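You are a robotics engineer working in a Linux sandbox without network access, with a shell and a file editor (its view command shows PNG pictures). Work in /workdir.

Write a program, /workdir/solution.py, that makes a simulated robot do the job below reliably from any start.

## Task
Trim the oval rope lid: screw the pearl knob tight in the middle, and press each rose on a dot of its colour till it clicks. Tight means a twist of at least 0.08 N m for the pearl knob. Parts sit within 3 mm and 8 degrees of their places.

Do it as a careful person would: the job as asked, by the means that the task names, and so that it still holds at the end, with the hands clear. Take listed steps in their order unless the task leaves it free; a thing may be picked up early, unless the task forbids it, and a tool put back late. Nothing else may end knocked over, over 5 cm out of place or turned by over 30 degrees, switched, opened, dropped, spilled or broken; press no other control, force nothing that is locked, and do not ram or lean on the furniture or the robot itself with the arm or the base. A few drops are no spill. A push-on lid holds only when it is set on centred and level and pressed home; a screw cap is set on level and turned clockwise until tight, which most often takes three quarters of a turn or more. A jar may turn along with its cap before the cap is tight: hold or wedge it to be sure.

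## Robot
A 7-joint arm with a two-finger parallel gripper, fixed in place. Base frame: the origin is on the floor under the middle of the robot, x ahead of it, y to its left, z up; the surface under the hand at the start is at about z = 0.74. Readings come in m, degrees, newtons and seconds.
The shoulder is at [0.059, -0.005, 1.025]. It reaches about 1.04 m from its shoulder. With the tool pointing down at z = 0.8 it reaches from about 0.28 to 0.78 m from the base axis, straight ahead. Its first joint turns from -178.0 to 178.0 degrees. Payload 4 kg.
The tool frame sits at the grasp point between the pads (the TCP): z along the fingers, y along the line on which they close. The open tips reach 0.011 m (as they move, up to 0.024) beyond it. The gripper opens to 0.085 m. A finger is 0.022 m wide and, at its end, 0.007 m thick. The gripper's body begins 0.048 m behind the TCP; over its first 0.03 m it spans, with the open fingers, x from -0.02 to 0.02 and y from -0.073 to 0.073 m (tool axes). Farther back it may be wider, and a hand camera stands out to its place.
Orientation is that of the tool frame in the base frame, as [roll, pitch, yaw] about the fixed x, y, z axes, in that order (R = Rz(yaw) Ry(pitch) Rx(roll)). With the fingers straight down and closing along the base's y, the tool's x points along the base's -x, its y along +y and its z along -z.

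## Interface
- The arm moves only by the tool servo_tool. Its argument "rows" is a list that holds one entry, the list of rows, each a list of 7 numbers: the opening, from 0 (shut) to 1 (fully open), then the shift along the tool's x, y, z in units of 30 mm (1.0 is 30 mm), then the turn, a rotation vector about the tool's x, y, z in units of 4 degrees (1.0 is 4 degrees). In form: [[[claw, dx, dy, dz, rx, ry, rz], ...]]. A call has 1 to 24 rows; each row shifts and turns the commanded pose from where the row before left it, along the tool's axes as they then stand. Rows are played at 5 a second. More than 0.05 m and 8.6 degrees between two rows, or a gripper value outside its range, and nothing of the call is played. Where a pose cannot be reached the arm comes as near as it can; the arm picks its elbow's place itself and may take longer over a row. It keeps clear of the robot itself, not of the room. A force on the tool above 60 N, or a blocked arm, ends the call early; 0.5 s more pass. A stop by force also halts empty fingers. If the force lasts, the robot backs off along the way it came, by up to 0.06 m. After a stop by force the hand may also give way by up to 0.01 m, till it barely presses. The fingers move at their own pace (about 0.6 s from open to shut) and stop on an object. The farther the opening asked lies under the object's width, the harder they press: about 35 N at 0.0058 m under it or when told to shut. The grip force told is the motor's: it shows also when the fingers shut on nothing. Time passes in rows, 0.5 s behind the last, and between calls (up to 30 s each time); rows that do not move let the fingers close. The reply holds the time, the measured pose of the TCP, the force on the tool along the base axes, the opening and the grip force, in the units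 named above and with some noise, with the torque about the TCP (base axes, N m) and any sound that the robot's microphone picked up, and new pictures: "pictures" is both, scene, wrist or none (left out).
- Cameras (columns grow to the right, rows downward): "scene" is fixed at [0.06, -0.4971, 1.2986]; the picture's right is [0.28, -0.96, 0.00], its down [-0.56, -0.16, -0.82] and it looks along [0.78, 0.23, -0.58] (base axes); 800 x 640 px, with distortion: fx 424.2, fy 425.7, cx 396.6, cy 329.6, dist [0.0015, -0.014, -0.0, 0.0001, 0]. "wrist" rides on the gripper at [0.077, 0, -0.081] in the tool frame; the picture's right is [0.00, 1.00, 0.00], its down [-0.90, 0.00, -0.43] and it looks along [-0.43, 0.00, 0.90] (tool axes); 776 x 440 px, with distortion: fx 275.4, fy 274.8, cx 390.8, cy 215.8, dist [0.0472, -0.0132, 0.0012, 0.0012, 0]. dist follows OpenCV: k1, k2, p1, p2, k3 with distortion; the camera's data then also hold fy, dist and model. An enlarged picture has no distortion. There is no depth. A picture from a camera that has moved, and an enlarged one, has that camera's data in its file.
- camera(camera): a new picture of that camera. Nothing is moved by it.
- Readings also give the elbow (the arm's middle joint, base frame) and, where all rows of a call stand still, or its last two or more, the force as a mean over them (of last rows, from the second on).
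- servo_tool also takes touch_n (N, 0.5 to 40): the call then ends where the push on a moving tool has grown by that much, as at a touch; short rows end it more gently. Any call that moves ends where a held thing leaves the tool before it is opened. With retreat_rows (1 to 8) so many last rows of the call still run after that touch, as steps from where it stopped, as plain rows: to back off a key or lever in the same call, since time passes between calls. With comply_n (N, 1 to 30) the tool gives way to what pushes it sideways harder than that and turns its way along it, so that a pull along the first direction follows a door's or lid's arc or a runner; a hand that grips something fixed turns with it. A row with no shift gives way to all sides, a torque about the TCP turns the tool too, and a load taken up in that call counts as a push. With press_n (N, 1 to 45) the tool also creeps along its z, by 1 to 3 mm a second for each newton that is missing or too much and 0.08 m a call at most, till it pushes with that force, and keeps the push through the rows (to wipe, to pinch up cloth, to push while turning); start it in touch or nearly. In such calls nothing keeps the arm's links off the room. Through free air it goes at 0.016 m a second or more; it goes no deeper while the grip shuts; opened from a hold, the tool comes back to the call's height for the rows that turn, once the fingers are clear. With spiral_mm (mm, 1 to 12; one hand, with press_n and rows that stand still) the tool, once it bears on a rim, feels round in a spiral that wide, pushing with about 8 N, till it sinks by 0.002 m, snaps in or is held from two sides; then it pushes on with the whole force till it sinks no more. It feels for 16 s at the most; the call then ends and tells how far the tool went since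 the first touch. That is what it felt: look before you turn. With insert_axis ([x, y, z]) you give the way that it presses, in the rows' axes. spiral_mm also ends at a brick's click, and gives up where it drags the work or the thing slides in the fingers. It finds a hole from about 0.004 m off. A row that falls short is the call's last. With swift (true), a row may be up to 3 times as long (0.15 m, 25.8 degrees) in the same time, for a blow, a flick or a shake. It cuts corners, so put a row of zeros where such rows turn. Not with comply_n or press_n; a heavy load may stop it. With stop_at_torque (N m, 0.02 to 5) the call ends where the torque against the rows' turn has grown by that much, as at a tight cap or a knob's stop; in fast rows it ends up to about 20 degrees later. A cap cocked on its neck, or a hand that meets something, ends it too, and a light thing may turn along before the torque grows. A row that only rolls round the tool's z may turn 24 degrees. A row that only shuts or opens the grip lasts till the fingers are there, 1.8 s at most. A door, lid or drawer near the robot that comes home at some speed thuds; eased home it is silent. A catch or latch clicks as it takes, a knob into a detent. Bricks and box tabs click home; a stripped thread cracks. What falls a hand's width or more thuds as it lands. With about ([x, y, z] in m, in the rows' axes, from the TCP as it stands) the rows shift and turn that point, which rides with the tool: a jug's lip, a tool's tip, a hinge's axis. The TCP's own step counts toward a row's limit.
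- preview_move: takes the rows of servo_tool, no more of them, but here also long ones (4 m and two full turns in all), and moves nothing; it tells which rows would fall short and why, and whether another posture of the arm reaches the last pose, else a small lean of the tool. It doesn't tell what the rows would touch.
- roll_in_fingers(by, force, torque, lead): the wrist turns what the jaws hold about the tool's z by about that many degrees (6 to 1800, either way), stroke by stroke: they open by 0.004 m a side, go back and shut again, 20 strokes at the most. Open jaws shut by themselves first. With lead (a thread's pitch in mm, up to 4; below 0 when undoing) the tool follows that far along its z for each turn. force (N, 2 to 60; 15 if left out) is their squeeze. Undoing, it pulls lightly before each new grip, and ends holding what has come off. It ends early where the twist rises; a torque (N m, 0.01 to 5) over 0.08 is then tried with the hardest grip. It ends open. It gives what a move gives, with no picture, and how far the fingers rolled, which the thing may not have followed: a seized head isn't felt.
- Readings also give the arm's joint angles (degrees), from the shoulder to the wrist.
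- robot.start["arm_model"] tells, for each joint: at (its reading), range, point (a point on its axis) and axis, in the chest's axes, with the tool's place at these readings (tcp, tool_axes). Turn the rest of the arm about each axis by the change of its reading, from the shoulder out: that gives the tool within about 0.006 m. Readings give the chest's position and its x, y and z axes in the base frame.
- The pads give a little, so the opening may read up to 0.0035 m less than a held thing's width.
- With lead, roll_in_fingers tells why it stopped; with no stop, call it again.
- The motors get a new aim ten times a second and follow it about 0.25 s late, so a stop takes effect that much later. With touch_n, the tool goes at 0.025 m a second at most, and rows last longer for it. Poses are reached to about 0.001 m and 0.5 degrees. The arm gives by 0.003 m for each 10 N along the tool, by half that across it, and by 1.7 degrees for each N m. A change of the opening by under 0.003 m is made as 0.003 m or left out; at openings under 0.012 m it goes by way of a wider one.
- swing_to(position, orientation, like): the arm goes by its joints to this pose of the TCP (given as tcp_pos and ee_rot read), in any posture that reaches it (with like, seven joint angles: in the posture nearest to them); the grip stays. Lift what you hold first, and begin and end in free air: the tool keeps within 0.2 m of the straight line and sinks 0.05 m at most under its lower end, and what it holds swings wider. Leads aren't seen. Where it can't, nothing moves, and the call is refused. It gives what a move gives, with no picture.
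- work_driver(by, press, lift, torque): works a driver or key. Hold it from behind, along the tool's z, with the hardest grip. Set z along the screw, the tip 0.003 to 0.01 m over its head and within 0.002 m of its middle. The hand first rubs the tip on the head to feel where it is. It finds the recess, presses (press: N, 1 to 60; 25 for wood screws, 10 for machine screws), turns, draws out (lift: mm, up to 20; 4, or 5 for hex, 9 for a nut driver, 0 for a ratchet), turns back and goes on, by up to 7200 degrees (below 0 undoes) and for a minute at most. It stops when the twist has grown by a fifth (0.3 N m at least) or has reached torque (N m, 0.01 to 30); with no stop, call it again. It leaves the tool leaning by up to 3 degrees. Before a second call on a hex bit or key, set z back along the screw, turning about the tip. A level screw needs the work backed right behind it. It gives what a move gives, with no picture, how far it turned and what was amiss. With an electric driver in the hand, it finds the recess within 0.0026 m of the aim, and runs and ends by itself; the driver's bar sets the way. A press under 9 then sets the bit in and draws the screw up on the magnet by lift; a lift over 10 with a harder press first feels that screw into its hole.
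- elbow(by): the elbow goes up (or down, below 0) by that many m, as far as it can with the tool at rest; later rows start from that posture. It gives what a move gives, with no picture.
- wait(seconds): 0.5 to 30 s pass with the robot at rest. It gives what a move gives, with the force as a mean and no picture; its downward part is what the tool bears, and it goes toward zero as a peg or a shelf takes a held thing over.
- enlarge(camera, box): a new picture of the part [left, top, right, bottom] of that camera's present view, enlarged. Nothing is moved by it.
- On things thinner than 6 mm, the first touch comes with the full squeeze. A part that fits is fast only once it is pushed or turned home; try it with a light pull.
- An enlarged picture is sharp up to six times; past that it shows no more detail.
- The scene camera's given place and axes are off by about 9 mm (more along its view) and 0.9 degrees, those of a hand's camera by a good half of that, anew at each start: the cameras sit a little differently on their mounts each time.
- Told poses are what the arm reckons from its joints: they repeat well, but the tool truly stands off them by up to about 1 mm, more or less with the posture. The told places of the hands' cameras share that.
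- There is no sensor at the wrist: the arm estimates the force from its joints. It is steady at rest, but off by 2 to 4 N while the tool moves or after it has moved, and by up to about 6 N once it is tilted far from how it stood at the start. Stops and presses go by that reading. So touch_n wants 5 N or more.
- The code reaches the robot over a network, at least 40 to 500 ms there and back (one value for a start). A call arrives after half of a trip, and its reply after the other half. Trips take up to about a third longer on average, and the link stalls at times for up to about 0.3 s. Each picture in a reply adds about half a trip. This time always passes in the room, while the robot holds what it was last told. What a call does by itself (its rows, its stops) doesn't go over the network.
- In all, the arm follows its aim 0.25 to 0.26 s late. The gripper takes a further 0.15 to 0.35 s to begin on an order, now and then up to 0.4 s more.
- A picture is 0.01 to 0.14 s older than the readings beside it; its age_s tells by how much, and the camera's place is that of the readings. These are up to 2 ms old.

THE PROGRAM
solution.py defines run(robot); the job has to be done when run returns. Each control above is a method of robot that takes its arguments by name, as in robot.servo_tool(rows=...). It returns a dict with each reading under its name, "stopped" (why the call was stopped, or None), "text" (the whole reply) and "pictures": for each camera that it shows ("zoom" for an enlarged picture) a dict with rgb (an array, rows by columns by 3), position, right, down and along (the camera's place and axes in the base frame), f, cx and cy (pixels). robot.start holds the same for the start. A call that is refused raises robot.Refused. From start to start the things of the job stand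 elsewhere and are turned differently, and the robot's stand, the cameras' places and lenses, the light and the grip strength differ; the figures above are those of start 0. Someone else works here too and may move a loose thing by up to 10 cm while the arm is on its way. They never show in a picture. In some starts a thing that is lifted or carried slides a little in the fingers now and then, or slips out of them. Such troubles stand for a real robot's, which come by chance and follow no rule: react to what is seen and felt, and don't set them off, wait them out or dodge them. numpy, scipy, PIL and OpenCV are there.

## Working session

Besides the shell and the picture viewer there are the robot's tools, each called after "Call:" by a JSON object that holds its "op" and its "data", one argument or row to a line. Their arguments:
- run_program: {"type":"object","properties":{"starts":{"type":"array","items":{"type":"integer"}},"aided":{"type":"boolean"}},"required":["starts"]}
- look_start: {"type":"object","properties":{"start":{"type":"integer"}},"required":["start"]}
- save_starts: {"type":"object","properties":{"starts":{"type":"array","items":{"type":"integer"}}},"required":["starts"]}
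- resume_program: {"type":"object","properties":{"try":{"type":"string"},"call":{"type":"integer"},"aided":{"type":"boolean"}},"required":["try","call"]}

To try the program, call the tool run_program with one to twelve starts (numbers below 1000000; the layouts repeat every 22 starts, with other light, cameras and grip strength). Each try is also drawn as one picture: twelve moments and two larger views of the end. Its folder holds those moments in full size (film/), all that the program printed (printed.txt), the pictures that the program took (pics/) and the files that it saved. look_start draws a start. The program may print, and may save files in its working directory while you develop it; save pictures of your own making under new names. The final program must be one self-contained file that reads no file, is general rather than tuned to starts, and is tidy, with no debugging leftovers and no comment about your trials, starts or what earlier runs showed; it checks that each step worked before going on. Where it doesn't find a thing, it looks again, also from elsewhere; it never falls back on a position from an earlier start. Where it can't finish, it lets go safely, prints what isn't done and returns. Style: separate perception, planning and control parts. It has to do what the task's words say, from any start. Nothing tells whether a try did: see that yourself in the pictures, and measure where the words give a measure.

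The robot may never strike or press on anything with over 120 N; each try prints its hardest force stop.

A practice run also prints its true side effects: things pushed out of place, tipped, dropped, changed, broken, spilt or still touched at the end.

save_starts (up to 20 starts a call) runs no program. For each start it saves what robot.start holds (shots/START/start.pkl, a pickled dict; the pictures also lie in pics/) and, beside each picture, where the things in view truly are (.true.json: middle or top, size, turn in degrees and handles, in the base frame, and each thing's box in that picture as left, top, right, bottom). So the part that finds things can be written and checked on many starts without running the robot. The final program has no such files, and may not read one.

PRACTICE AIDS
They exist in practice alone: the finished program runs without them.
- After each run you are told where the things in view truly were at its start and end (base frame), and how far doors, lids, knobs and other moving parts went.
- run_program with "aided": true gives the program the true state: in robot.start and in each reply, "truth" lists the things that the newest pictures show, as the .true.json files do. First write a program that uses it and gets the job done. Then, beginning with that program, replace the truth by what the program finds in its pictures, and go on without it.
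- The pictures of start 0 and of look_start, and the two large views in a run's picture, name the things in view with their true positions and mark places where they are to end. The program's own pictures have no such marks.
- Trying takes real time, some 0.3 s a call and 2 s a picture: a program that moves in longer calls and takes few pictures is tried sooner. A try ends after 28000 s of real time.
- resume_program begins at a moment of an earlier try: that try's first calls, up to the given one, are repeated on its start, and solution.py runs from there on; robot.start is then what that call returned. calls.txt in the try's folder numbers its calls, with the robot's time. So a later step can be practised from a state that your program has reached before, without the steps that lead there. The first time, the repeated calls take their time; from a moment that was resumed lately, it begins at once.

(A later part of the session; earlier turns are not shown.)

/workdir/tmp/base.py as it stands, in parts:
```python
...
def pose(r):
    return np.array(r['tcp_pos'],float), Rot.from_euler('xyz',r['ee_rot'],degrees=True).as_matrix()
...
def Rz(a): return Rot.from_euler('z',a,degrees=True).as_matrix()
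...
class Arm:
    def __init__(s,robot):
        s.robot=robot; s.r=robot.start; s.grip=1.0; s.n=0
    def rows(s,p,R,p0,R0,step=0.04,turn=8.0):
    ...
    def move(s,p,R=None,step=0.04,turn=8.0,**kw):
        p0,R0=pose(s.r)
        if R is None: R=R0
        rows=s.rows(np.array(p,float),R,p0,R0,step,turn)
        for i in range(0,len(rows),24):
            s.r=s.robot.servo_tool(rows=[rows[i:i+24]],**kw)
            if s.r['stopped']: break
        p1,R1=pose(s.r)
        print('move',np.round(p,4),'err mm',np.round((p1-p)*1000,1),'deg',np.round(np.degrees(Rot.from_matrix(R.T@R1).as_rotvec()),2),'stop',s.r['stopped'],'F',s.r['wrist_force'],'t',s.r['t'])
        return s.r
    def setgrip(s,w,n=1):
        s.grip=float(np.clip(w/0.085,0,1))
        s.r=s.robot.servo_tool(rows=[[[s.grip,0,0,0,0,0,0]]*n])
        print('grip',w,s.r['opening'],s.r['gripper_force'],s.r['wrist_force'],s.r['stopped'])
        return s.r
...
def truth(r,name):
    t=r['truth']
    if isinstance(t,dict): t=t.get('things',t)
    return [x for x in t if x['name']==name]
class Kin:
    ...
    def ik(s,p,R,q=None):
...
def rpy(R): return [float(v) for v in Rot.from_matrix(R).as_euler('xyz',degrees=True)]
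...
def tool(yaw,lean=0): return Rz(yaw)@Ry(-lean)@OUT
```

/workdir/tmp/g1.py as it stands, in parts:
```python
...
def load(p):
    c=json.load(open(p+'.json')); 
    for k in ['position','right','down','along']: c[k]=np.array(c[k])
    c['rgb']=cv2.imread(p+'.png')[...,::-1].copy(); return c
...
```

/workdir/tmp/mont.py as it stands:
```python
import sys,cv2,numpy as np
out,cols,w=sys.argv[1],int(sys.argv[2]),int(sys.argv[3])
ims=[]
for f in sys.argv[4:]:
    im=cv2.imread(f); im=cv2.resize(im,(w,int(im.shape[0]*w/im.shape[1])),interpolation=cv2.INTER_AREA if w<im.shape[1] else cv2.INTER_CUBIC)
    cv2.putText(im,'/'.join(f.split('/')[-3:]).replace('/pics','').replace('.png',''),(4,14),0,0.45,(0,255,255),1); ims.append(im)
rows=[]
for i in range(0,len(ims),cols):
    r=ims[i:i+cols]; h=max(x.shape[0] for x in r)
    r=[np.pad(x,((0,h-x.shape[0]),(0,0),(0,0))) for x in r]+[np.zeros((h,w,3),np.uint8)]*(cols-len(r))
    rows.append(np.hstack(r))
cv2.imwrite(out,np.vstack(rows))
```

```bash
cd /workdir; ls runs/004_start0; head -c 2600 runs/004_start0/printed.txt; python3 tmp/mont.py tmp/m.png 3 660 runs/004_start0/pics/00[1-9]_wrist.png runs/004_start5/pics/00[1-4]_wrist.png
```

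```text
calls.txt
film
film.png
log.pkl
pics
printed.txt
solution.py
t: 8.0
tcp_pos: [0.6001, 0.0003, 0.9997]
ee_rot: [180.0, -19.8, -0.2]
wrist_force: [-1.1, 0.4, 1.3]
wrist_torque: [-0.15, 0.12, -0.21]
opening: 0.0853
gripper_force: 0.1
joint angles: [-1.2, 20.7, -1.6, 93.3, 0.9, 46.2, -0.8]
elbow: [0.2079, -0.009, 1.4188]
chest position: [-0.0002, 0.0, 1.0248]
chest axes: [[1.0, 0.0, 0.0], [0.0, 1.0, 0.0], [0.0, 0.0, 1.0]]
move [0.6 0.  1. ] err mm [0.1 0.  0.3] deg [ 0.3   0.3  -0.28] stop None F [0.1, 0.0, 0.4] t 9.0
move [ 0.62 -0.25  1.  ] err mm [-1.3 -0.8  0.5] deg [ 0.07 -0.2   0.09] stop None F [-0.5, 1.7, 0.6] t 11.5
move [0.62 0.2  1.  ] err mm [ 1.   1.3 -2.3] deg [-0.7  0.   0. ] stop None F [0.1, 0.4, 0.8] t 14.9
move [ 0.69 -0.14  0.93] err mm [ 1.7  0.3 -2. ] deg [ 0.83 -0.1  -0.2 ] stop None F [-0.1, 0.7, -2.1] t 17.8
move [ 0.69 -0.14  0.88] err mm [ 0.2 -0.4  0.4] deg [-0.2 -0.2 -0.2] stop None F [-0.3, 0.9, -0.7] t 21.0
move [ 0.71 -0.14  0.85] err mm [ 0.2  0.7 -1.2] deg [-0.4  0.2  0.4] stop None F [0.5, -0.1, -1.2] t 24.3
move [ 0.69 -0.14  0.88] err mm [-0.4 -0.5  0.8] deg [ 0.1 -0.1 -0.2] stop None F [-1.5, -0.5, -1.9] t 27.3
move [ 0.69 -0.14  0.86] err mm [ 0.2 -0.2 -0.2] deg [-0.09 -0.3  -0.16] stop None F [-0.1, 1.2, 0.4] t 30.7
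t: 30.7
tcp_pos: [0.6902, -0.1402, 0.8598]
ee_rot: [179.8, -34.7, 0.2]
wrist_force: [-0.1, 1.2, 0.4]
wrist_torque: [-0.49, 0.11, -0.44]
opening: 0.0853
gripper_force: 0.0
joint angles: [-28.5, 41.1, -17.5, 98.7, 7.6, 8.3, 11.5]
elbow: [0.299, -0.1361, 1.343]
joints allow a turn about the tool's z of: [260.0, -220.0]
chest position: [-0.0002, 0.0, 1.0248]
chest axes: [[1.0, 0.0, 0.0], [0.0, 1.0, 0.0], [0.0, 0.0, 1.0]]
[0.6902, -0.1404, 0.8598] [179.8, -34.7, 0.1] 32.0
[0.6903, -0.1404, 0.8599] [179.8, -34.7, 0.1] 33.0
[0.6903, -0.1403, 0.8599] [179.8, -34.7, 0.1] 34.1
[0.6902, -0.1403, 0.8599] [179.8, -34.7, 0.1] 35.2
[0.6902, -0.1404, 0.8599] [179.8, -34.7, 0.1] 36.2
[0.6896, -0.1416, 0.8597] [179.9, -34.7, 0.0] 37.3
[0.6897, -0.1415, 0.8597] [179.8, -34.7, 0.1] 38.4
[0.6904, -0.1717, 0.8596] [179.9, -34.7, 0.1] 39.6
[0.6904, -0.1715, 0.8599] [179.8, -34.7, 0.1] 41.0
[0.6904, -0.1715, 0.8599] [179.8, -34.7, 0.1] 42.3
[0.6904, -0.1714, 0.8599] [179.8, -34.7, 0.1] 43.7
{'stopped': None, 'text': 'would fall short: row 2 (row 2: joint 4 at its end (1 is at the shoulder); short by 0.497 m and 0.0 degrees; no clear posture reaches the last pose from here)', 'would fall short': 'row 2 (row 2: joint 4 at its end (1 is at the shoulder); short by 0.497 m and 0.0 degrees; no clear posture reaches the last pose from here)', 'truth': [{'name': 'press rose', 'centre': [0.738, -0.0
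```

View /workdir/tmp/m.png

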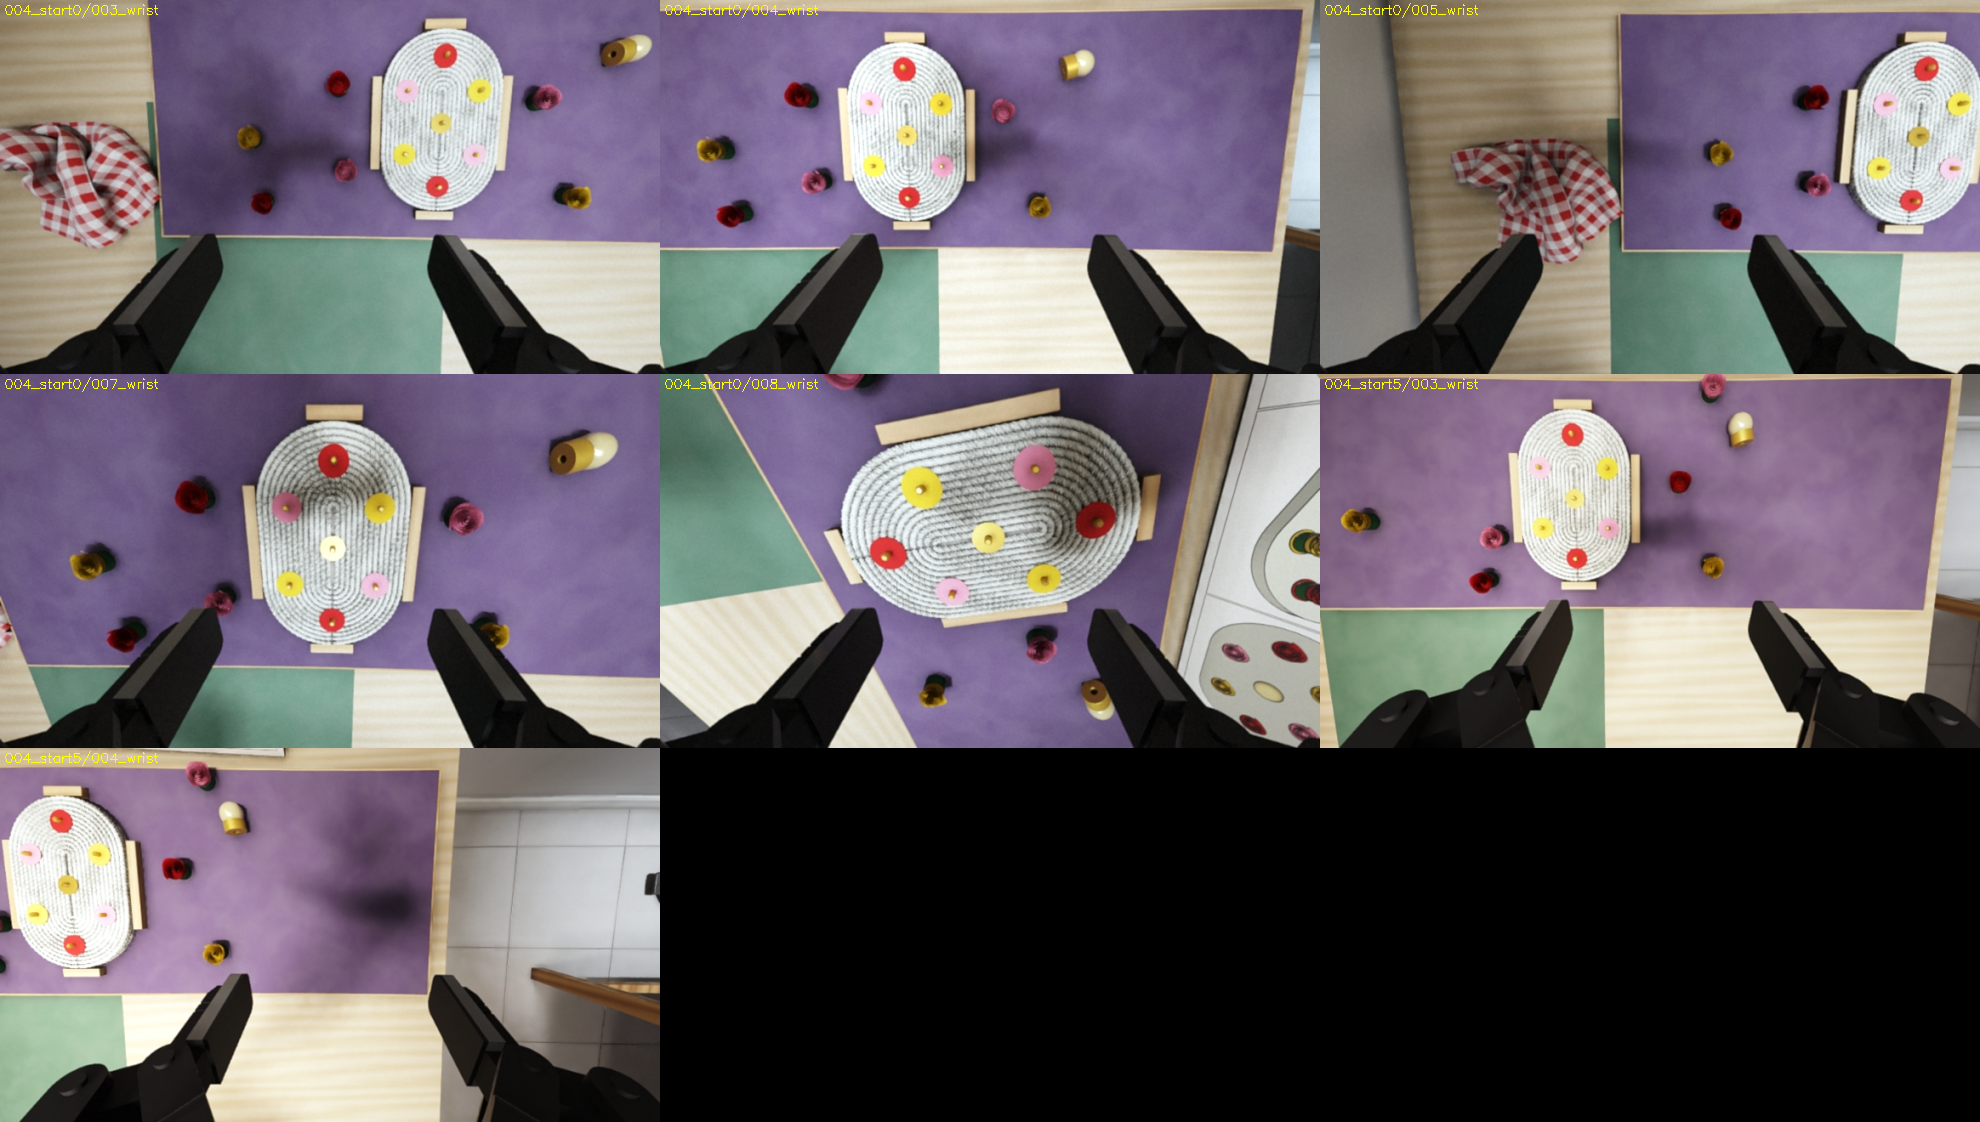

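```bash
cd /workdir; cat > tmp/cal.py <<'E'
import sys; sys.path.insert(0,'/workdir/tmp')
from base import *
from scipy.optimize import least_squares
from scipy import ndimage as ndi
class View:
    def __init__(s,pic,mount=np.zeros(6)):
        s.pic=pic; s.rgb=pic['rgb']
        A=np.column_stack([pic['right'],pic['down'],pic['along']])
        A=Rot.from_matrix(A).as_matrix()
        s.pos=pic['position']+A@mount[:3]; s.A=A@Rot.from_rotvec(mount[3:]).as_matrix()
        s.K=np.array([[pic['f'],0,pic['cx']],[0,pic.get('fy',pic['f']),pic['cy']],[0,0,1]]); s.k=np.array(pic.get('dist',np.zeros(5)),float)
    def project(s,P):
        d=(np.asarray(P)-s.pos)@s.A; z=np.maximum(d[...,2],1e-3); x=d[...,0]/z;y=d[...,1]/z;k=s.k
        r2=np.minimum(x*x+y*y,3.2); f=1+k[0]*r2+k[1]*r2*r2+k[4]*r2**3
        x,y=x*f+2*k[2]*x*y+k[3]*(r2+2*x*x), y*f+k[2]*(r2+2*y*y)+2*k[3]*x*y
        return np.stack([s.K[0,0]*x+s.K[0,2],s.K[1,1]*y+s.K[1,2]],-1)
    def sample(s,P,img=None):
        u=s.project(P).astype(np.float32)
        return cv2.remap(s.rgb if img is None else img,u[...,0],u[...,1],cv2.INTER_LINEAR)
def ortho(v,c,half,z,res):
    xs=np.arange(-half[0],half[0],res)+c[0]; ys=np.arange(-half[1],half[1],res)+c[1]
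    X,Y=np.meshgrid(xs,ys,indexing='ij'); return v.sample(np.dstack([X,Y,np.full_like(X,z)])),xs,ys
def chroma(rgb):
    f=rgb.astype(np.float32)+8; return f/f.sum(-1,keepdims=True)
def fit_disc(v,c,r):
    c=np.array(c,float); ch=chroma(v.rgb)
    ang=np.linspace(0,2*np.pi,72,endpoint=False); dirs=np.stack([np.cos(ang),np.sin(ang),0*ang],1)
    for span in (0.008,0.004,0.003):
        rr=r+np.linspace(-span,span,41)
        pr=v.sample(c+dirs[:,None]*rr[None,:,None],ch)
        inner=np.median(v.sample(c+dirs[:,None]*np.linspace(.4,.7,4)[None,:,None]*r,ch).reshape(-1,3),0)
        outer=np.median(pr[:,-4:].reshape(-1,3),0)
        a=(pr-outer)@(inner-outer)/((inner-outer)@(inner-outer))
        g=-ndi.gaussian_filter1d(np.clip(a,0,1.5),2.0,axis=1,order=1,mode='nearest')
        i=np.clip(g.argmax(1),1,39); n=np.arange(72)
        d=0.5*(g[n,i-1]-g[n,i+1])/np.minimum(g[n,i-1]-2*g[n,i]+g[n,i+1],-1e-9)
        e=rr[i]+np.clip(d,-1,1)*(rr[1]-rr[0]); pts=dirs[:,:2]*e[:,None]
        f=least_squares(lambda x:np.linalg.norm(pts-x[:2],axis=1)-x[2],[0,0,r],loss='cauchy',f_scale=3e-4,x_scale=1e-3)
        c[:2]+=f.x[:2]; r=f.x[2]
    return c,r,np.mean(np.abs(f.fun)<5e-4)
PAT=np.array([[0,0],[.085,0],[-.085,0],[.041,.047],[-.041,-.047],[.041,-.047],[-.041,.047]])
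def ba(pics,obs,P0):
    def res(x):
        P=np.c_[x[7:].reshape(7,2),np.full(7,x[6])]
        out=[]
        for i,pic in enumerate(pics):
            v=View(pic,x[:6]); js=[j for (a,j,u) in obs if a==i]
            if js: out.append(((v.project(P[js])-np.array([u for a,j,u in obs if a==i]))*np.linalg.norm(P[js]-v.pos,axis=1)[:,None]/pic['f']*1000).ravel())
        return np.concatenate(out+[x[:3]/0.005*0.3,x[3:6]/0.008*0.3])
    f=least_squares(res,np.r_[np.zeros(6),P0[0,2],P0[:,:2].ravel()],loss='soft_l1',f_scale=0.5,x_scale=1e-3)
    return f.x[:6],np.c_[f.x[7:].reshape(7,2),np.full(7,f.x[6])],f.fun[:-6]
if __name__=='__main__':
  for st,y in [(0,-.14),(3,-.09),(5,.11)]:
    log=pickle.load(open(f'runs/004_start{st}/log.pkl','rb')); pics=[r['pictures']['wrist'] for r in log]
    P=np.c_[PAT+[.69,y],np.full(7,.772)]; m=np.zeros(6)
    for it in range(3):
        obs=[];rs={}
        for i,pic in enumerate(pics):
            v=View(pic,m)
            for j in range(7):
                u=v.project(P[j])
                if not(25<u[0]<750 and 20<u[1]<420): continue
                c,r,q=fit_disc(v,P[j],.015 if j else .014)
                if q>.6 and .012<r<.017: obs.append((i,j,v.project(c))); rs.setdefault(j,[]).append(r)
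        m,P,res=ba(pics,obs,P)
    print(st,len(obs),'mount',(m[:3]*1000).round(2),np.degrees(m[3:]).round(2),'rms',res.std().round(3))
    print(((P-[.69,y,0])*1000).round(1).tolist(),{j:round(np.median(r)*1000,2) for j,r in rs.items()})
    r=res.reshape(-1,2); a=np.array([o[0] for o in obs])
    print([ (i,r[a==i].mean(0).round(2).tolist(),r[a==i].std(0).round(2).tolist()) for i in set(a.tolist())])
E
python3 tmp/cal.py
```

```text
0 53 mount [ 3.69  1.51 19.68] [-0.39 -0.25 -0.13] rms 0.312
[[-0.8, -1.0, 771.3], [81.6, -1.0, 771.3], [-83.1, -0.8, 771.3], [39.4, 44.3, 771.3], [-41.0, -46.1, 771.3], [39.4, -46.1, 771.3], [-40.8, 44.3, 771.3]] {0: np.float64(13.17), 1: np.float64(14.04), 2: np.float64(13.86), 3: np.float64(14.71), 4: np.float64(14.96), 5: np.float64(14.36), 6: np.float64(14.38)}
[(0, [-0.18, 0.23], [0.11, 0.11]), (1, [-0.51, 0.02], [0.28, 0.17]), (2, [0.11, -0.02], [0.23, 0.15]), (3, [0.44, 0.08], [0.1, 0.09]), (4, [0.15, 0.12], [0.19, 0.13]), (5, [-0.58, -0.22], [0.17, 0.21]), (6, [0.14, -0.09], [0.04, 0.05]), (7, [0.34, -0.21], [0.1, 0.19])]
3 54 mount [-1.84  0.46 -5.54] [ 0.06  0.2  -0.09] rms 0.176
[[-0.5, -1.1, 771.1], [81.7, -1.1, 771.1], [-82.7, -1.0, 771.1], [39.6, 44.0, 771.1], [-40.7, -46.1, 771.1], [39.6, -46.2, 771.1], [-40.5, 44.1, 771.1]] {0: np.float64(13.05), 1: np.float64(14.03), 2: np.float64(14.04), 3: np.float64(14.65), 4: np.float64(14.83), 5: np.float64(14.34), 6: np.float64(14.42)}
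[(0, [-0.21, 0.06], [0.11, 0.14]), (1, [-0.13, 0.17], [0.2, 0.15]), (2, [0.1, 0.09], [0.21, 0.13]), (3, [0.14, -0.25], [0.07, 0.11]), (4, [0.08, 0.05], [0.12, 0.12]), (5, [-0.05, -0.0], [0.1, 0.17]), (6, [0.06, -0.06], [0.08, 0.04]), (7, [-0.01, -0.13], [0.1, 0.13])]
5 53 mount [-3.28  1.45  4.39] [-0.42 -0.02 -0.33] rms 0.398
[[0.2, -1.4, 770.8], [82.3, -1.3, 770.8], [-82.0, -1.4, 770.8], [40.2, 43.7, 770.8], [-39.8, -46.6, 770.8], [40.3, -46.4, 770.8], [-39.9, 43.6, 770.8]] {0: np.float64(13.12), 1: np.float64(14.07), 2: np.float64(14.2), 3: np.float64(14.63), 4: np.float64(14.84), 5: np.float64(14.37), 6: np.float64(14.35)}
[(0, [0.3, -0.17], [0.19, 0.08]), (1, [-0.08, 0.21], [0.21, 0.14]), (2, [0.38, 0.31], [0.22, 0.21]), (3, [-0.7, -0.07], [0.11, 0.1]), (4, [0.45, 0.28], [0.17, 0.1]), (5, [-0.28, -0.04], [0.09, 0.13]), (6, [0.33, -0.4], [0.09, 0.18]), (7, [-0.82, -0.19], [0.13, 0.22])]
```

```bash
cd /workdir; python3 - <<'E'
s=open('tmp/base.py').read()
s=s.replace("s.grip=1.0; s.n=0","s.grip=1.0; s.n=0; s.cmd=pose(s.r)")
s=s.replace("        p0,R0=pose(s.r)\n","        p0,R0=s.cmd\n")
s=s.replace("        p1,R1=pose(s.r)\n","        p1,R1=pose(s.r)\n        s.cmd=(p1,R1) if s.r['stopped'] else (np.array(p,float),R)\n")
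s=s.replace("'t',s.r['t'])","'t',s.r['t'],'o',s.r['opening'],extra(s.r))")
s+='''
def extra(r):
    skip=('t:','tcp_pos','ee_rot','wrist_f','wrist_t','opening','gripper_f','joint','elbow','chest')
    return [l for l in r['text'].split('\\n') if not l.startswith(skip)]
def show(tag,r):
    print(tag,'t',r['t'],r['tcp_pos'],r['ee_rot'],'F',r['wrist_force'],'T',r['wrist_torque'],'o',r['opening'],r['gripper_force'],'stop',r['stopped'],extra(r))
def home(a,k,p=(0.6,0,1.0),R=None):
    R=tool(0,20) if R is None else R
    a.r=a.robot.swing_to(position=list(p),orientation=rpy(R),like=list(k.ik(np.array(p),R))); a.cmd=(np.array(p,float),R)
def tr(a,name,near=None):
    r=a.robot.camera(camera='scene')
    for t in truth(r,name):
        if near is None or np.linalg.norm(np.array(t['centre'][:2])-near[:2])<0.04: print('  TRUE',t)
'''
open('tmp/base.py','w').write(s)
E
cat tmp/base.py > solution.py; cat >> solution.py <<'E'
def run(robot):
    a=Arm(robot); k=Kin(robot.start); home(a,k)
    rose=np.array([0.583,0.091,0]); peg=np.array([0.607,-0.141,0]); Z=lambda z:np.array([0,0,z])
    a.grip=0.055/0.085
    a.move(rose+Z(0.83),tool(0),pictures='wrist')
    a.move(rose+Z(0.782),tool(0),step=0.015,pictures='wrist')
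    for w in [0.036,0.032,0.028,0.024,0.02]: a.setgrip(w)
    r=a.move(rose+Z(0.83),step=0.015,pictures='wrist')
    robot.enlarge(camera='wrist',box=[290,250,490,440])
    r=a.move(peg+Z(0.815),pictures='wrist')
    robot.enlarge(camera='wrist',box=[290,250,490,440])
    tr(a,'press rose',peg)
    r=a.move(peg+Z(0.79),step=0.003,touch_n=6,pictures='wrist'); show('touch',r)
    for n in [8,15,25,35]:
        r=robot.servo_tool(rows=[[[a.grip,0,0,0,0,0,0]]*6],press_n=n); show(f'press{n}',r)
    robot.enlarge(camera='wrist',box=[290,250,490,440])
    tr(a,'press rose',peg)
    a.r=r;a.cmd=pose(r)
    r=a.move(a.cmd[0]+Z(0.001)); 
    a.setgrip(0.045)
    a.move(peg+Z(0.86),step=0.015,pictures='wrist')
    tr(a,'press rose',peg)
E
```

```text
(no output)
```

Call:
{"op": "run_program", "data": {
  "starts": [0],
  "aided": true
}}

```text
start 0: the program ran to its end; ended at 42 s after 24 calls; force stops 0; side effects: none; picture: runs/005_start0/film.png
truly, at the start (base frame, m): press rose middle [0.738, -0.008, 0.768], turned 37.0 degrees; press rose middle [0.72, -0.265, 0.768], turned -55.0 degrees; press rose middle [0.669, 0.108, 0.768], turned -177.0 degrees; press rose middle [0.583, 0.092, 0.768], turned -119.0 degrees; press rose middle [0.628, -0.018, 0.768], turned 167.0 degrees; press rose middle [0.596, -0.314, 0.768], turned 153.0 degrees; pearl knob middle [0.778, -0.359, 0.769], turned 16.0 degrees
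truly, at the end (base frame, m): press rose middle [0.72, -0.265, 0.768], turned -55.0 degrees; press rose middle [0.669, 0.108, 0.768], turned -177.0 degrees; press rose middle [0.609, -0.141, 0.785], turned -119.0 degrees; press rose middle [0.628, -0.018, 0.768], turned 167.0 degrees; press rose middle [0.596, -0.314, 0.768], turned 153.0 degrees; pearl knob middle [0.778, -0.359, 0.769], turned 16.0 degrees; oval rope lid middle [0.691, -0.141, 0.767], turned 0.0 degrees; purple work board middle [0.69, -0.2, 0.753], turned -90.0 degrees; leaflet middle [0.976, -0.189, 0.873], turned -90.0 degrees
, 0.8, 1.9] None
move [0.583 0.091 0.83 ] err mm [-0.4  0.3  0.5] deg [-0.1  0.1 -0.2] stop None F [-0.5, 0.0, -0.2] t 20.4 o 0.0308 []
move [ 0.607 -0.141  0.815] err mm [ 0.7 -0.1 -0.6] deg [-0.   0.  -0.2] stop None F [-1.2, 0.6, -1.4] t 23.2 o 0.0308 []
  TRUE {'name': 'press rose', 'centre': [0.608, -0.141, 0.802], 'size': [0.032, 0.032, 0.027], 'yaw': -119.0, 'tilt': 0, 'foot_top_z': [0.788, 0.815]}
move [ 0.607 -0.141  0.79 ] err mm [ 0.  -0.1  9.1] deg [-0.1  0.1 -0.2] stop stopped in row 7: the force on the tool changed by as much as was asked; the commanded pose now lies on the row's line, as far along as the tool got F [0.0, 2.6, -1.6] t 26.8 o 0.0308 ["stopped in row 7: the force on the tool changed by as much as was asked; the commanded pose now lies on the row's line, as far along as the tool got"]
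touch t 26.8 [0.607, -0.1411, 0.7991] [179.9, -0.1, 0.2] F [0.0, 2.6, -1.6] T [-0.2, 0.12, -0.18] o 0.0308 32.5 stop stopped in row 7: the force on the tool changed by as much as was asked; the commanded pose now lies on the row's line, as far along as the tool got ["stopped in row 7: the force on the tool changed by as much as was asked; the commanded pose now lies on the row's line, as far along as the tool got"]
press8 t 29.1 [0.608, -0.1413, 0.799] [179.9, -0.3, 0.2] F [-2.2, 3.7, 7.8] T [-0.2, 0.27, -0.29] o 0.0308 33.6 stop None ['mean force: [-2.62, 3.44, 7.28]']
press15 t 31.1 [0.6083, -0.1413, 0.7988] [179.8, -0.4, 0.2] F [-3.9, 3.2, 14.0] T [-0.2, 0.3, -0.29] o 0.0308 32.6 stop None ['mean force: [-4.36, 4.07, 13.81]']
press25 t 33.2 [0.6081, -0.1413, 0.7978] [179.9, -0.6, 0.2] F [-8.6, 5.1, 25.9] T [0.16, 0.26, -0.32] o 0.0308 33.1 stop None ['mean force: [-7.78, 4.91, 23.33]', 'heard: snap']
press35 t 35.2 [0.6087, -0.1413, 0.7977] [179.7, -0.9, 0.2] F [-9.9, 5.0, 33.4] T [0.12, 0.23, -0.32] o 0.0308 33.0 stop None ['mean force: [-11.08, 5.02, 33.32]']
  TRUE {'name': 'press rose', 'centre': [0.609, -0.141, 0.785], 'size': [0.032, 0.032, 0.027], 'yaw': -119.0, 'tilt': 0, 'foot_top_z': [0.771, 0.798]}
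move [ 0.6087 -0.1413  0.7987] err mm [ 0.1 -0.1 -1. ] deg [0.1 0.1 0.1] stop None F [-10.1, 4.3, 31.9] t 37.4 o 0.0308 []
grip 0.045 0.0451 0.1 [-0.1, 2.0, -1.5] None
move [ 0.607 -0.141  0.86 ] err mm [ -1.    0.  -22.4] deg [ 0.3 -1.   0.4] stop None F [-1.4, 2.8, -1.2] t 41.6 o 0.0451 []
  TRUE {'name': 'press rose', 'centre': [0.609, -0.141, 0.785], 'size': [0.032, 0.032, 0.027], 'yaw': -119.0, 'tilt': 0, 'foot_top_z': [0.771, 0.798]}
```

```bash
cd /workdir; head -8 runs/005_start0/printed.txt | cut -c1-200; cat runs/005_start0/calls.txt | tail -8; ls runs/005_start0/pics/*.png;  python3 tmp/mont.py tmp/m.png 3 660 $(ls runs/005_start0/pics/*.png | grep -v scene | tail -9)
```

```text
move [0.583 0.091 0.83 ] err mm [-0.9  0.2 -0.5] deg [-0.2  0.  -0.2] stop None F [-0.6, 1.6, -0.2] t 10.0 o 0.0551 []
move [0.583 0.091 0.782] err mm [-0.1  0.2 -0.6] deg [-0.1  0.  -0.2] stop None F [-1.3, 0.4, 1.7] t 11.8 o 0.0551 []
grip 0.036 0.0359 0.2 [-1.3, 0.3, 1.6] None
grip 0.032 0.0321 0.0 [-1.3, 0.2, 1.9] None
grip 0.028 0.0308 11.5 [-1.3, 0.8, 1.6] None
grip 0.024 0.0308 33.0 [-1.4, 0.8, 1.8] None
grip 0.02 0.0308 32.5 [-1.5, 0.8, 1.9] None
move [0.583 0.091 0.83 ] err mm [-0.4  0.3  0.5] deg [-0.1  0.1 -0.2] stop None F [-0.5, 0.0, -0.2] t 20.4 o 0.0308 []
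17 33.2 s servo_tool
18 35.2 s servo_tool
19 35.6 s enlarge
20 36.1 s camera
21 37.4 s servo_tool
22 39.7 s servo_tool
23 41.6 s servo_tool
24 42.1 s camera
runs/005_start0/pics/000_scene.png
runs/005_start0/pics/000_wrist.png
runs/005_start0/pics/003_wrist.png
runs/005_start0/pics/004_wrist.png
runs/005_start0/pics/012_wrist.png
runs/005_start0/pics/013_zoom.png
runs/005_start0/pics/014_wrist.png
runs/005_start0/pics/015_zoom.png
runs/005_start0/pics/016_scene.png
runs/005_start0/pics/017_wrist.png
runs/005_start0/pics/023_zoom.png
runs/005_start0/pics/024_scene.png
runs/005_start0/pics/027_wrist.png
runs/005_start0/pics/029_scene.png
```

View /workdir/tmp/m.png

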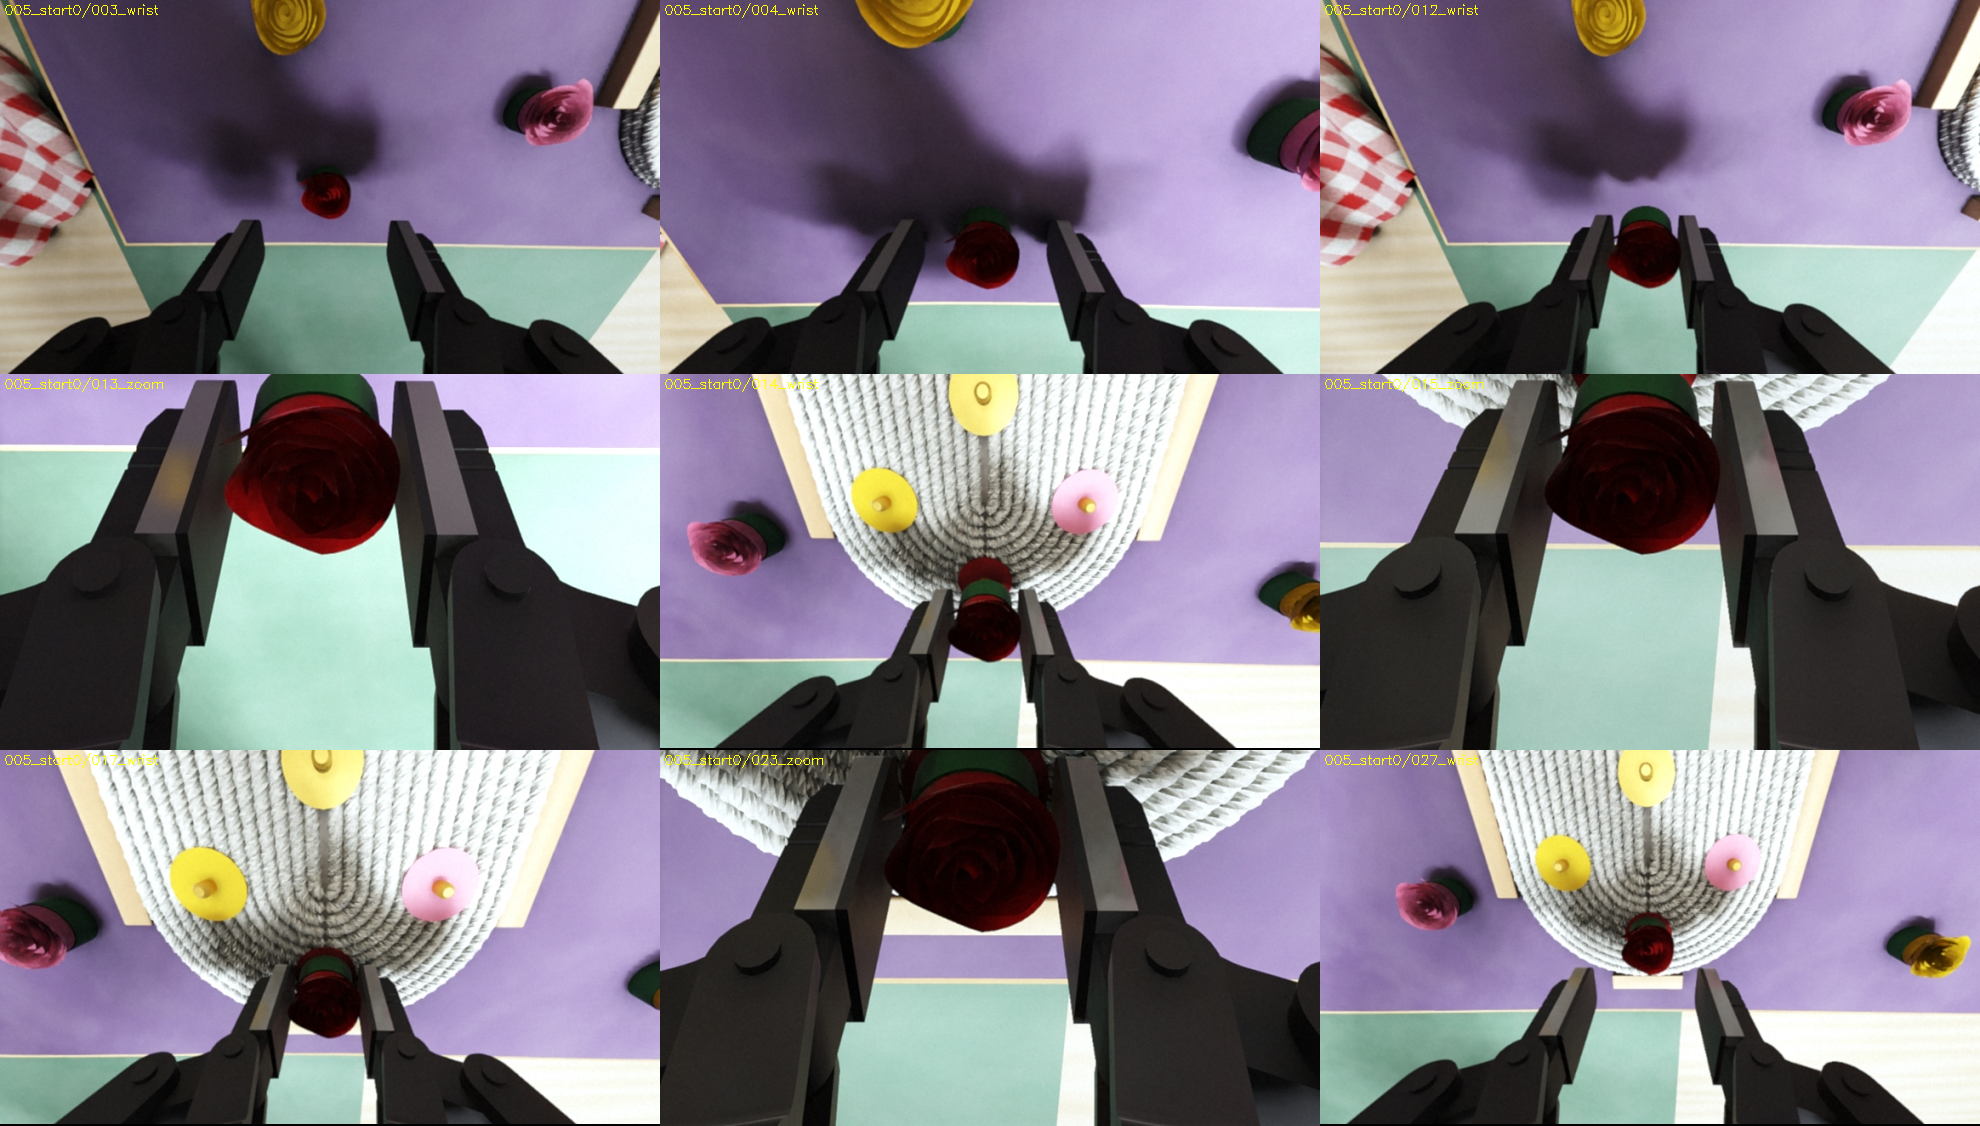

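```bash
cd /workdir; cat tmp/base.py > solution.py; cat >> solution.py <<'E'
def run(robot):
    a=Arm(robot); k=Kin(robot.start); home(a,k,(0.6,-0.2,0.98))
    Z=lambda z:np.array([0,0,z]); ax=Rz(-103)@[1,0,0]
    S=np.array([0.686,-0.242,0.770])+0.0035*ax
    a.grip=0.05/0.085
    R=tool(77,60); P=S-0.013*R[:,2]+Z(0.003)
    r=a.move(P+Z(0.08),R,pictures='both'); print(r['joint angles'])
    r=a.move(P,R,step=0.015,pictures='both'); print(r['joint angles'])
    a.setgrip(0.02)
    a.move(P+Z(0.05),step=0.015,pictures='wrist'); tr(a,'pearl knob')
    R2=tool(77,-30); off=R2@R.T@(P-S); S2=np.array([0.62,-0.38,0.755+0.022])
    r=a.move(S2+off+Z(0.03),R2,pictures='both'); print(r['joint angles']); tr(a,'pearl knob')
    r=a.move(S2+off+Z(0.0),R2,step=0.01,pictures='both'); tr(a,'pearl knob')
    a.setgrip(0.05); tr(a,'pearl knob')
    r=a.move(S2+off+Z(0.06),R2,step=0.02,pictures='wrist')
    r=a.move(S2+Z(0.06),tool(0),pictures='wrist')
    K=np.array(truth(r,'pearl knob')[0]['centre'])+[0,-0.001,0]; K[2]=0
    a.move(K+Z(0.783),step=0.015,pictures='wrist'); a.setgrip(0.02)
    r=a.move(K+Z(0.83),step=0.02,pictures='wrist')
    r=a.move([0.69,-0.041,0.82],pictures='wrist');tr(a,'pearl knob'); tr(a,'oval rope lid')
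    r=a.move([0.69,-0.041,0.79],step=0.003,touch_n=6,pictures='wrist'); show('touch',r);tr(a,'pearl knob')
    r=robot.servo_tool(rows=[[[a.grip,0,0,0,0,0,0]]*6],press_n=6); show('press',r);tr(a,'pearl knob')
    for i in range(3):
        r=robot.roll_in_fingers(by=720,force=25,torque=0.15,lead=1.0); show('roll',r);tr(a,'pearl knob')
    robot.camera(camera='wrist')
E
sed -i "s/print('  TRUE',t)/print('  TRUE',t['centre'],t['yaw'],t['tilt'],t['foot_top_z'])/; s/'stop',s.r\['stopped'\],'F'/'F'/; s/'stop',r\['stopped'\],extra/extra/" solution.py tmp/base.py
```

```text
(no output)
```

Call:
{"op": "run_program", "data": {
  "starts": [9],
  "aided": true
}}

```text
start 9: the program ran to its end; ended at 145 s after 31 calls; force stops 0; side effects: none; picture: runs/006_start9/film.png
truly, at the start (base frame, m): press rose middle [0.676, 0.133, 0.768], turned -112.0 degrees; press rose middle [0.754, -0.18, 0.768], turned -92.0 degrees; press rose middle [0.56, 0.158, 0.768], turned 99.0 degrees; press rose middle [0.651, 0.286, 0.768], turned -14.0 degrees; press rose middle [0.629, -0.192, 0.768], turned 14.0 degrees; press rose middle [0.732, -0.435, 0.768], turned 163.0 degrees; pearl knob middle [0.686, -0.241, 0.769], turned -13.0 degrees; napkin middle [0.626, 0.462, 0.759], its own corners [[0.63, 0.575, 0.741], [0.667, 0.483, 0.741], [0.585, 0.369, 0.741], [0.54, 0.522, 0.741]], 33% lying open
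truly, at the end (base frame, m): press rose middle [0.676, 0.133, 0.768], turned -112.0 degrees; press rose middle [0.754, -0.18, 0.768], turned -92.0 degrees; press rose middle [0.56, 0.158, 0.768], turned 99.0 degrees; press rose middle [0.651, 0.286, 0.768], turned -14.0 degrees; press rose middle [0.629, -0.192, 0.768], turned 14.0 degrees; press rose middle [0.732, -0.435, 0.768], turned 163.0 degrees; pearl knob middle [0.595, -0.377, 0.773], turned -20.0 degrees; oval rope lid middle [0.689, -0.041, 0.767], turned -1.0 degrees; purple work board middle [0.69, -0.1, 0.753], turned -90.0 degrees; leaflet middle [0.97, -0.083, 0.873], turned -90.0 degrees
[0.7, 1.6, 0.1] None
  TRUE [0.593, -0.379, 0.773] -16.0 0 [0.755, 0.792]
move [ 0.6221 -0.3707  0.8483] err mm [-17.7  11.4  16. ] deg [ 4.49 -2.63  3.98] F [1.5, 2.4, -0.8] t 26.8 o 0.0508 []
move [ 0.62  -0.38   0.837] err mm [-19.2  10.6  16.9] deg [-1.87 -2.6   5.65] F [1.1, 2.5, -0.3] t 30.3 o 0.0505 []
move [ 0.593 -0.38   0.783] err mm [-21.6  11.5  17. ] deg [-1.88 -2.6   5.55] F [1.9, 1.6, 0.1] t 32.3 o 0.0505 []
grip 0.02 0.0197 0.0 [1.8, 1.5, 0.0] None
move [ 0.593 -0.38   0.83 ] err mm [-19.4  12.9  18.2] deg [-1.98 -2.5   5.55] F [0.2, 0.8, -1.9] t 35.2 o 0.0197 []
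move [ 0.69  -0.041  0.82 ] err mm [12.   0.2  1.2] deg [-1.98 -2.6   5.55] F [0.4, 1.2, -1.4] t 38.7 o 0.0197 []
  TRUE [0.595, -0.377, 0.773] -20.0 0 [0.755, 0.792]
  TRUE [0.69, -0.04, 0.767] 0.0 0 [0.755, 0.78]
move [ 0.69  -0.041  0.79 ] err mm [10.2  0.1  5.9] deg [-1.98 -2.6   5.55] F [-0.3, -0.4, -1.1] t 42.9 o 0.0197 ["stopped in row 10: the force on the tool changed by as much as was asked; the commanded pose now lies on the row's line, as far along as the tool got"]
touch t 42.9 [0.7002, -0.0409, 0.7959] [177.9, 2.5, -5.6] F [-0.3, -0.4, -1.1] T [0.03, 0.04, 0.01] o 0.0197 0.1 ["stopped in row 10: the force on the tool changed by as much as was asked; the commanded pose now lies on the row's line, as far along as the tool got"]
  TRUE [0.595, -0.377, 0.773] -20.0 0 [0.755, 0.792]
press t 45.5 [0.7004, -0.041, 0.7957] [178.1, 2.3, -5.5] F [-3.5, -0.3, 5.8] T [0.12, 0.03, 0.04] o 0.0197 0.2 ['mean force: [-3.09, -0.23, 5.35]']
  TRUE [0.595, -0.377, 0.773] -20.0 0 [0.755, 0.792]
roll t 59.4 [0.6996, -0.0435, 0.7957] [178.1, 2.0, -24.3] F [1.6, 0.3, -1.6] T [-0.02, 0.4, 0.22] o 0.0128 0.0 ['mean force: [1.22, 0.05, -1.73]', 'fingers rolled: 2.0', 'strokes: 2', 'stopped: the twist at the wrist rose to the torque asked for']
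  TRUE [0.595, -0.377, 0.773] -20.0 0 [0.755, 0.792]
roll t 90.0 [0.6891, -0.0405, 0.7984] [178.2, -1.1, -85.0] F [1.0, 1.8, -0.5] T [-0.28, 0.13, 0.15] o 0.0128 0.1 ['mean force: [1.03, 1.71, -0.64]', 'fingers rolled: 161.0', 'strokes: 4', 'stopped: the twist at the wrist rose to the torque asked for']
  TRUE [0.595, -0.377, 0.773] -20.0 0 [0.755, 0.792]
roll t 144.1 [0.689, -0.04, 0.7987] [177.8, 0.5, -37.8] F [2.1, 0.9, 0.7] T [-0.15, 0.27, 0.17] o 0.0128 0.2 ['mean force: [2.22, 1.06, 0.6]', 'fingers rolled: 288.0', 'strokes: 7', 'stopped: it turns too hard, or the strokes slip, at about 0.13 N m']
  TRUE [0.595, -0.377, 0.773] -20.0 0 [0.755, 0.792]
```

```bash
cd /workdir; cat runs/006_start9/printed.txt | head -32 | cut -c1-330;  python3 tmp/mont.py tmp/m.png 4 500 $(ls runs/006_start9/pics/*wrist.png | tail -n +2) 
```

```text
move [ 0.6827 -0.2564  0.8595] err mm [-6.2  5.1  8.4] deg [-3.78 -2.77  4.41] F [2.5, -1.6, 0.6] t 9.8 o 0.0499 ['out of reach, approached as far as the arm can: row 11 (row 11: joint 4 at its end (1 is at the shoulder); short by 0.012 m and 6.0 degrees)']
[-43.5, 88.7, -37.7, 3.1, -16.7, 109.5, 102.6]
move [ 0.6827 -0.2564  0.7795] err mm [-11.    3.6   8.7] deg [-3.87 -2.77  4.46] F [2.9, -2.1, 1.6] t 12.3 o 0.0499 []
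[-43.4, 95.6, -36.5, 1.2, -16.1, 107.1, 107.7]
grip 0.02 0.0281 34.7 [2.9, -2.1, 1.4] None
move [ 0.6827 -0.2564  0.8295] err mm [-8.4  2.8  9.3] deg [-3.96 -2.57  4.5 ] F [0.9, -2.8, 1.1] t 16.4 o 0.0281 []
  TRUE [0.681, -0.234, 0.819] -19.0 89 [0.804, 0.835]
move [ 0.6221 -0.3707  0.8183] err mm [-19.1  10.2  15.6] deg [ 4.6  -2.82  3.98] F [0.0, 2.5, -1.1] t 20.5 o 0.0281 []
[-14.9, 59.1, 9.2, 59.2, 27.6, 66.0, 79.2]
  TRUE [0.596, -0.379, 0.813] -15.0 2 [0.794, 0.833]
move [ 0.6221 -0.3707  0.7883] err mm [-20.    9.   15.5] deg [ 4.6  -2.72  3.98] F [0.3, 2.2, -1.3] t 22.8 o 0.0281 []
  TRUE [0.595, -0.38, 0.784] -15.0 2 [0.765, 0.803]
grip 0.05 0.0508 0.0 [0.7, 1.6, 0.1] None
  TRUE [0.593, -0.379, 0.773] -16.0 0 [0.755, 0.792]
move [ 0.6221 -0.3707  0.8483] err mm [-17.7  11.4  16. ] deg [ 4.49 -2.63  3.98] F [1.5, 2.4, -0.8] t 26.8 o 0.0508 []
move [ 0.62  -0.38   0.837] err mm [-19.2  10.6  16.9] deg [-1.87 -2.6   5.65] F [1.1, 2.5, -0.3] t 30.3 o 0.0505 []
move [ 0.593 -0.38   0.783] err mm [-21.6  11.5  17. ] deg [-1.88 -2.6   5.55] F [1.9, 1.6, 0.1] t 32.3 o 0.0505 []
grip 0.02 0.0197 0.0 [1.8, 1.5, 0.0] None
move [ 0.593 -0.38   0.83 ] err mm [-19.4  12.9  18.2] deg [-1.98 -2.5   5.55] F [0.2, 0.8, -1.9] t 35.2 o 0.0197 []
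move [ 0.69  -0.041  0.82 ] err mm [12.   0.2  1.2] deg [-1.98 -2.6   5.55] F [0.4, 1.2, -1.4] t 38.7 o 0.0197 []
  TRUE [0.595, -0.377, 0.773] -20.0 0 [0.755, 0.792]
  TRUE [0.69, -0.04, 0.767] 0.0 0 [0.755, 0.78]
move [ 0.69  -0.041  0.79 ] err mm [10.2  0.1  5.9] deg [-1.98 -2.6   5.55] F [-0.3, -0.4, -1.1] t 42.9 o 0.0197 ["stopped in row 10: the force on the tool changed by as much as was asked; the commanded pose now lies on the row's line, as far along as the tool got"]
touch t 42.9 [0.7002, -0.0409, 0.7959] [177.9, 2.5, -5.6] F [-0.3, -0.4, -1.1] T [0.03, 0.04, 0.01] o 0.0197 0.1 ["stopped in row 10: the force on the tool changed by as much as was asked; the commanded pose now lies on the row's line, as far along as the tool got"]
  TRUE [0.595, -0.377, 0.773] -20.0 0 [0.755, 0.792]
press t 45.5 [0.7004, -0.041, 0.7957] [178.1, 2.3, -5.5] F [-3.5, -0.3, 5.8] T [0.12, 0.03, 0.04] o 0.0197 0.2 ['mean force: [-3.09, -0.23, 5.35]']
  TRUE [0.595, -0.377, 0.773] -20.0 0 [0.755, 0.792]
roll t 59.4 [0.6996, -0.0435, 0.7957] [178.1, 2.0, -24.3] F [1.6, 0.3, -1.6] T [-0.02, 0.4, 0.22] o 0.0128 0.0 ['mean force: [1.22, 0.05, -1.73]', 'fingers rolled: 2.0', 'strokes: 2', 'stopped: the twist at the wrist rose to the torque asked for']
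  TRUE [0.595, -0.377, 0.773] -20.0 0 [0.755, 0.792]
roll t 90.0 [0.6891, -0.0405, 0.7984] [178.2, -1.1, -85.0] F [1.0, 1.8, -0.5] T [-0.28, 0.13, 0.15] o 0.0128 0.1 ['mean force: [1.03, 1.71, -0.64]', 'fingers rolled: 161.0', 'strokes: 4', 'stopped: the twist at the wrist rose to the torque asked for']
  TRUE [0.595, -0.377, 0.773] -20.0 0 [0.755, 0.792]
roll t 144.1 [0.689, -0.04, 0.7987] [177.8, 0.5, -37.8] F [2.1, 0.9, 0.7] T [-0.15, 0.27, 0.17] o 0.0128 0.2 ['mean force: [2.22, 1.06, 0.6]', 'fingers rolled: 288.0', 'strokes: 7', 'stopped: it turns too hard, or the strokes slip, at about 0.13 N m']
```

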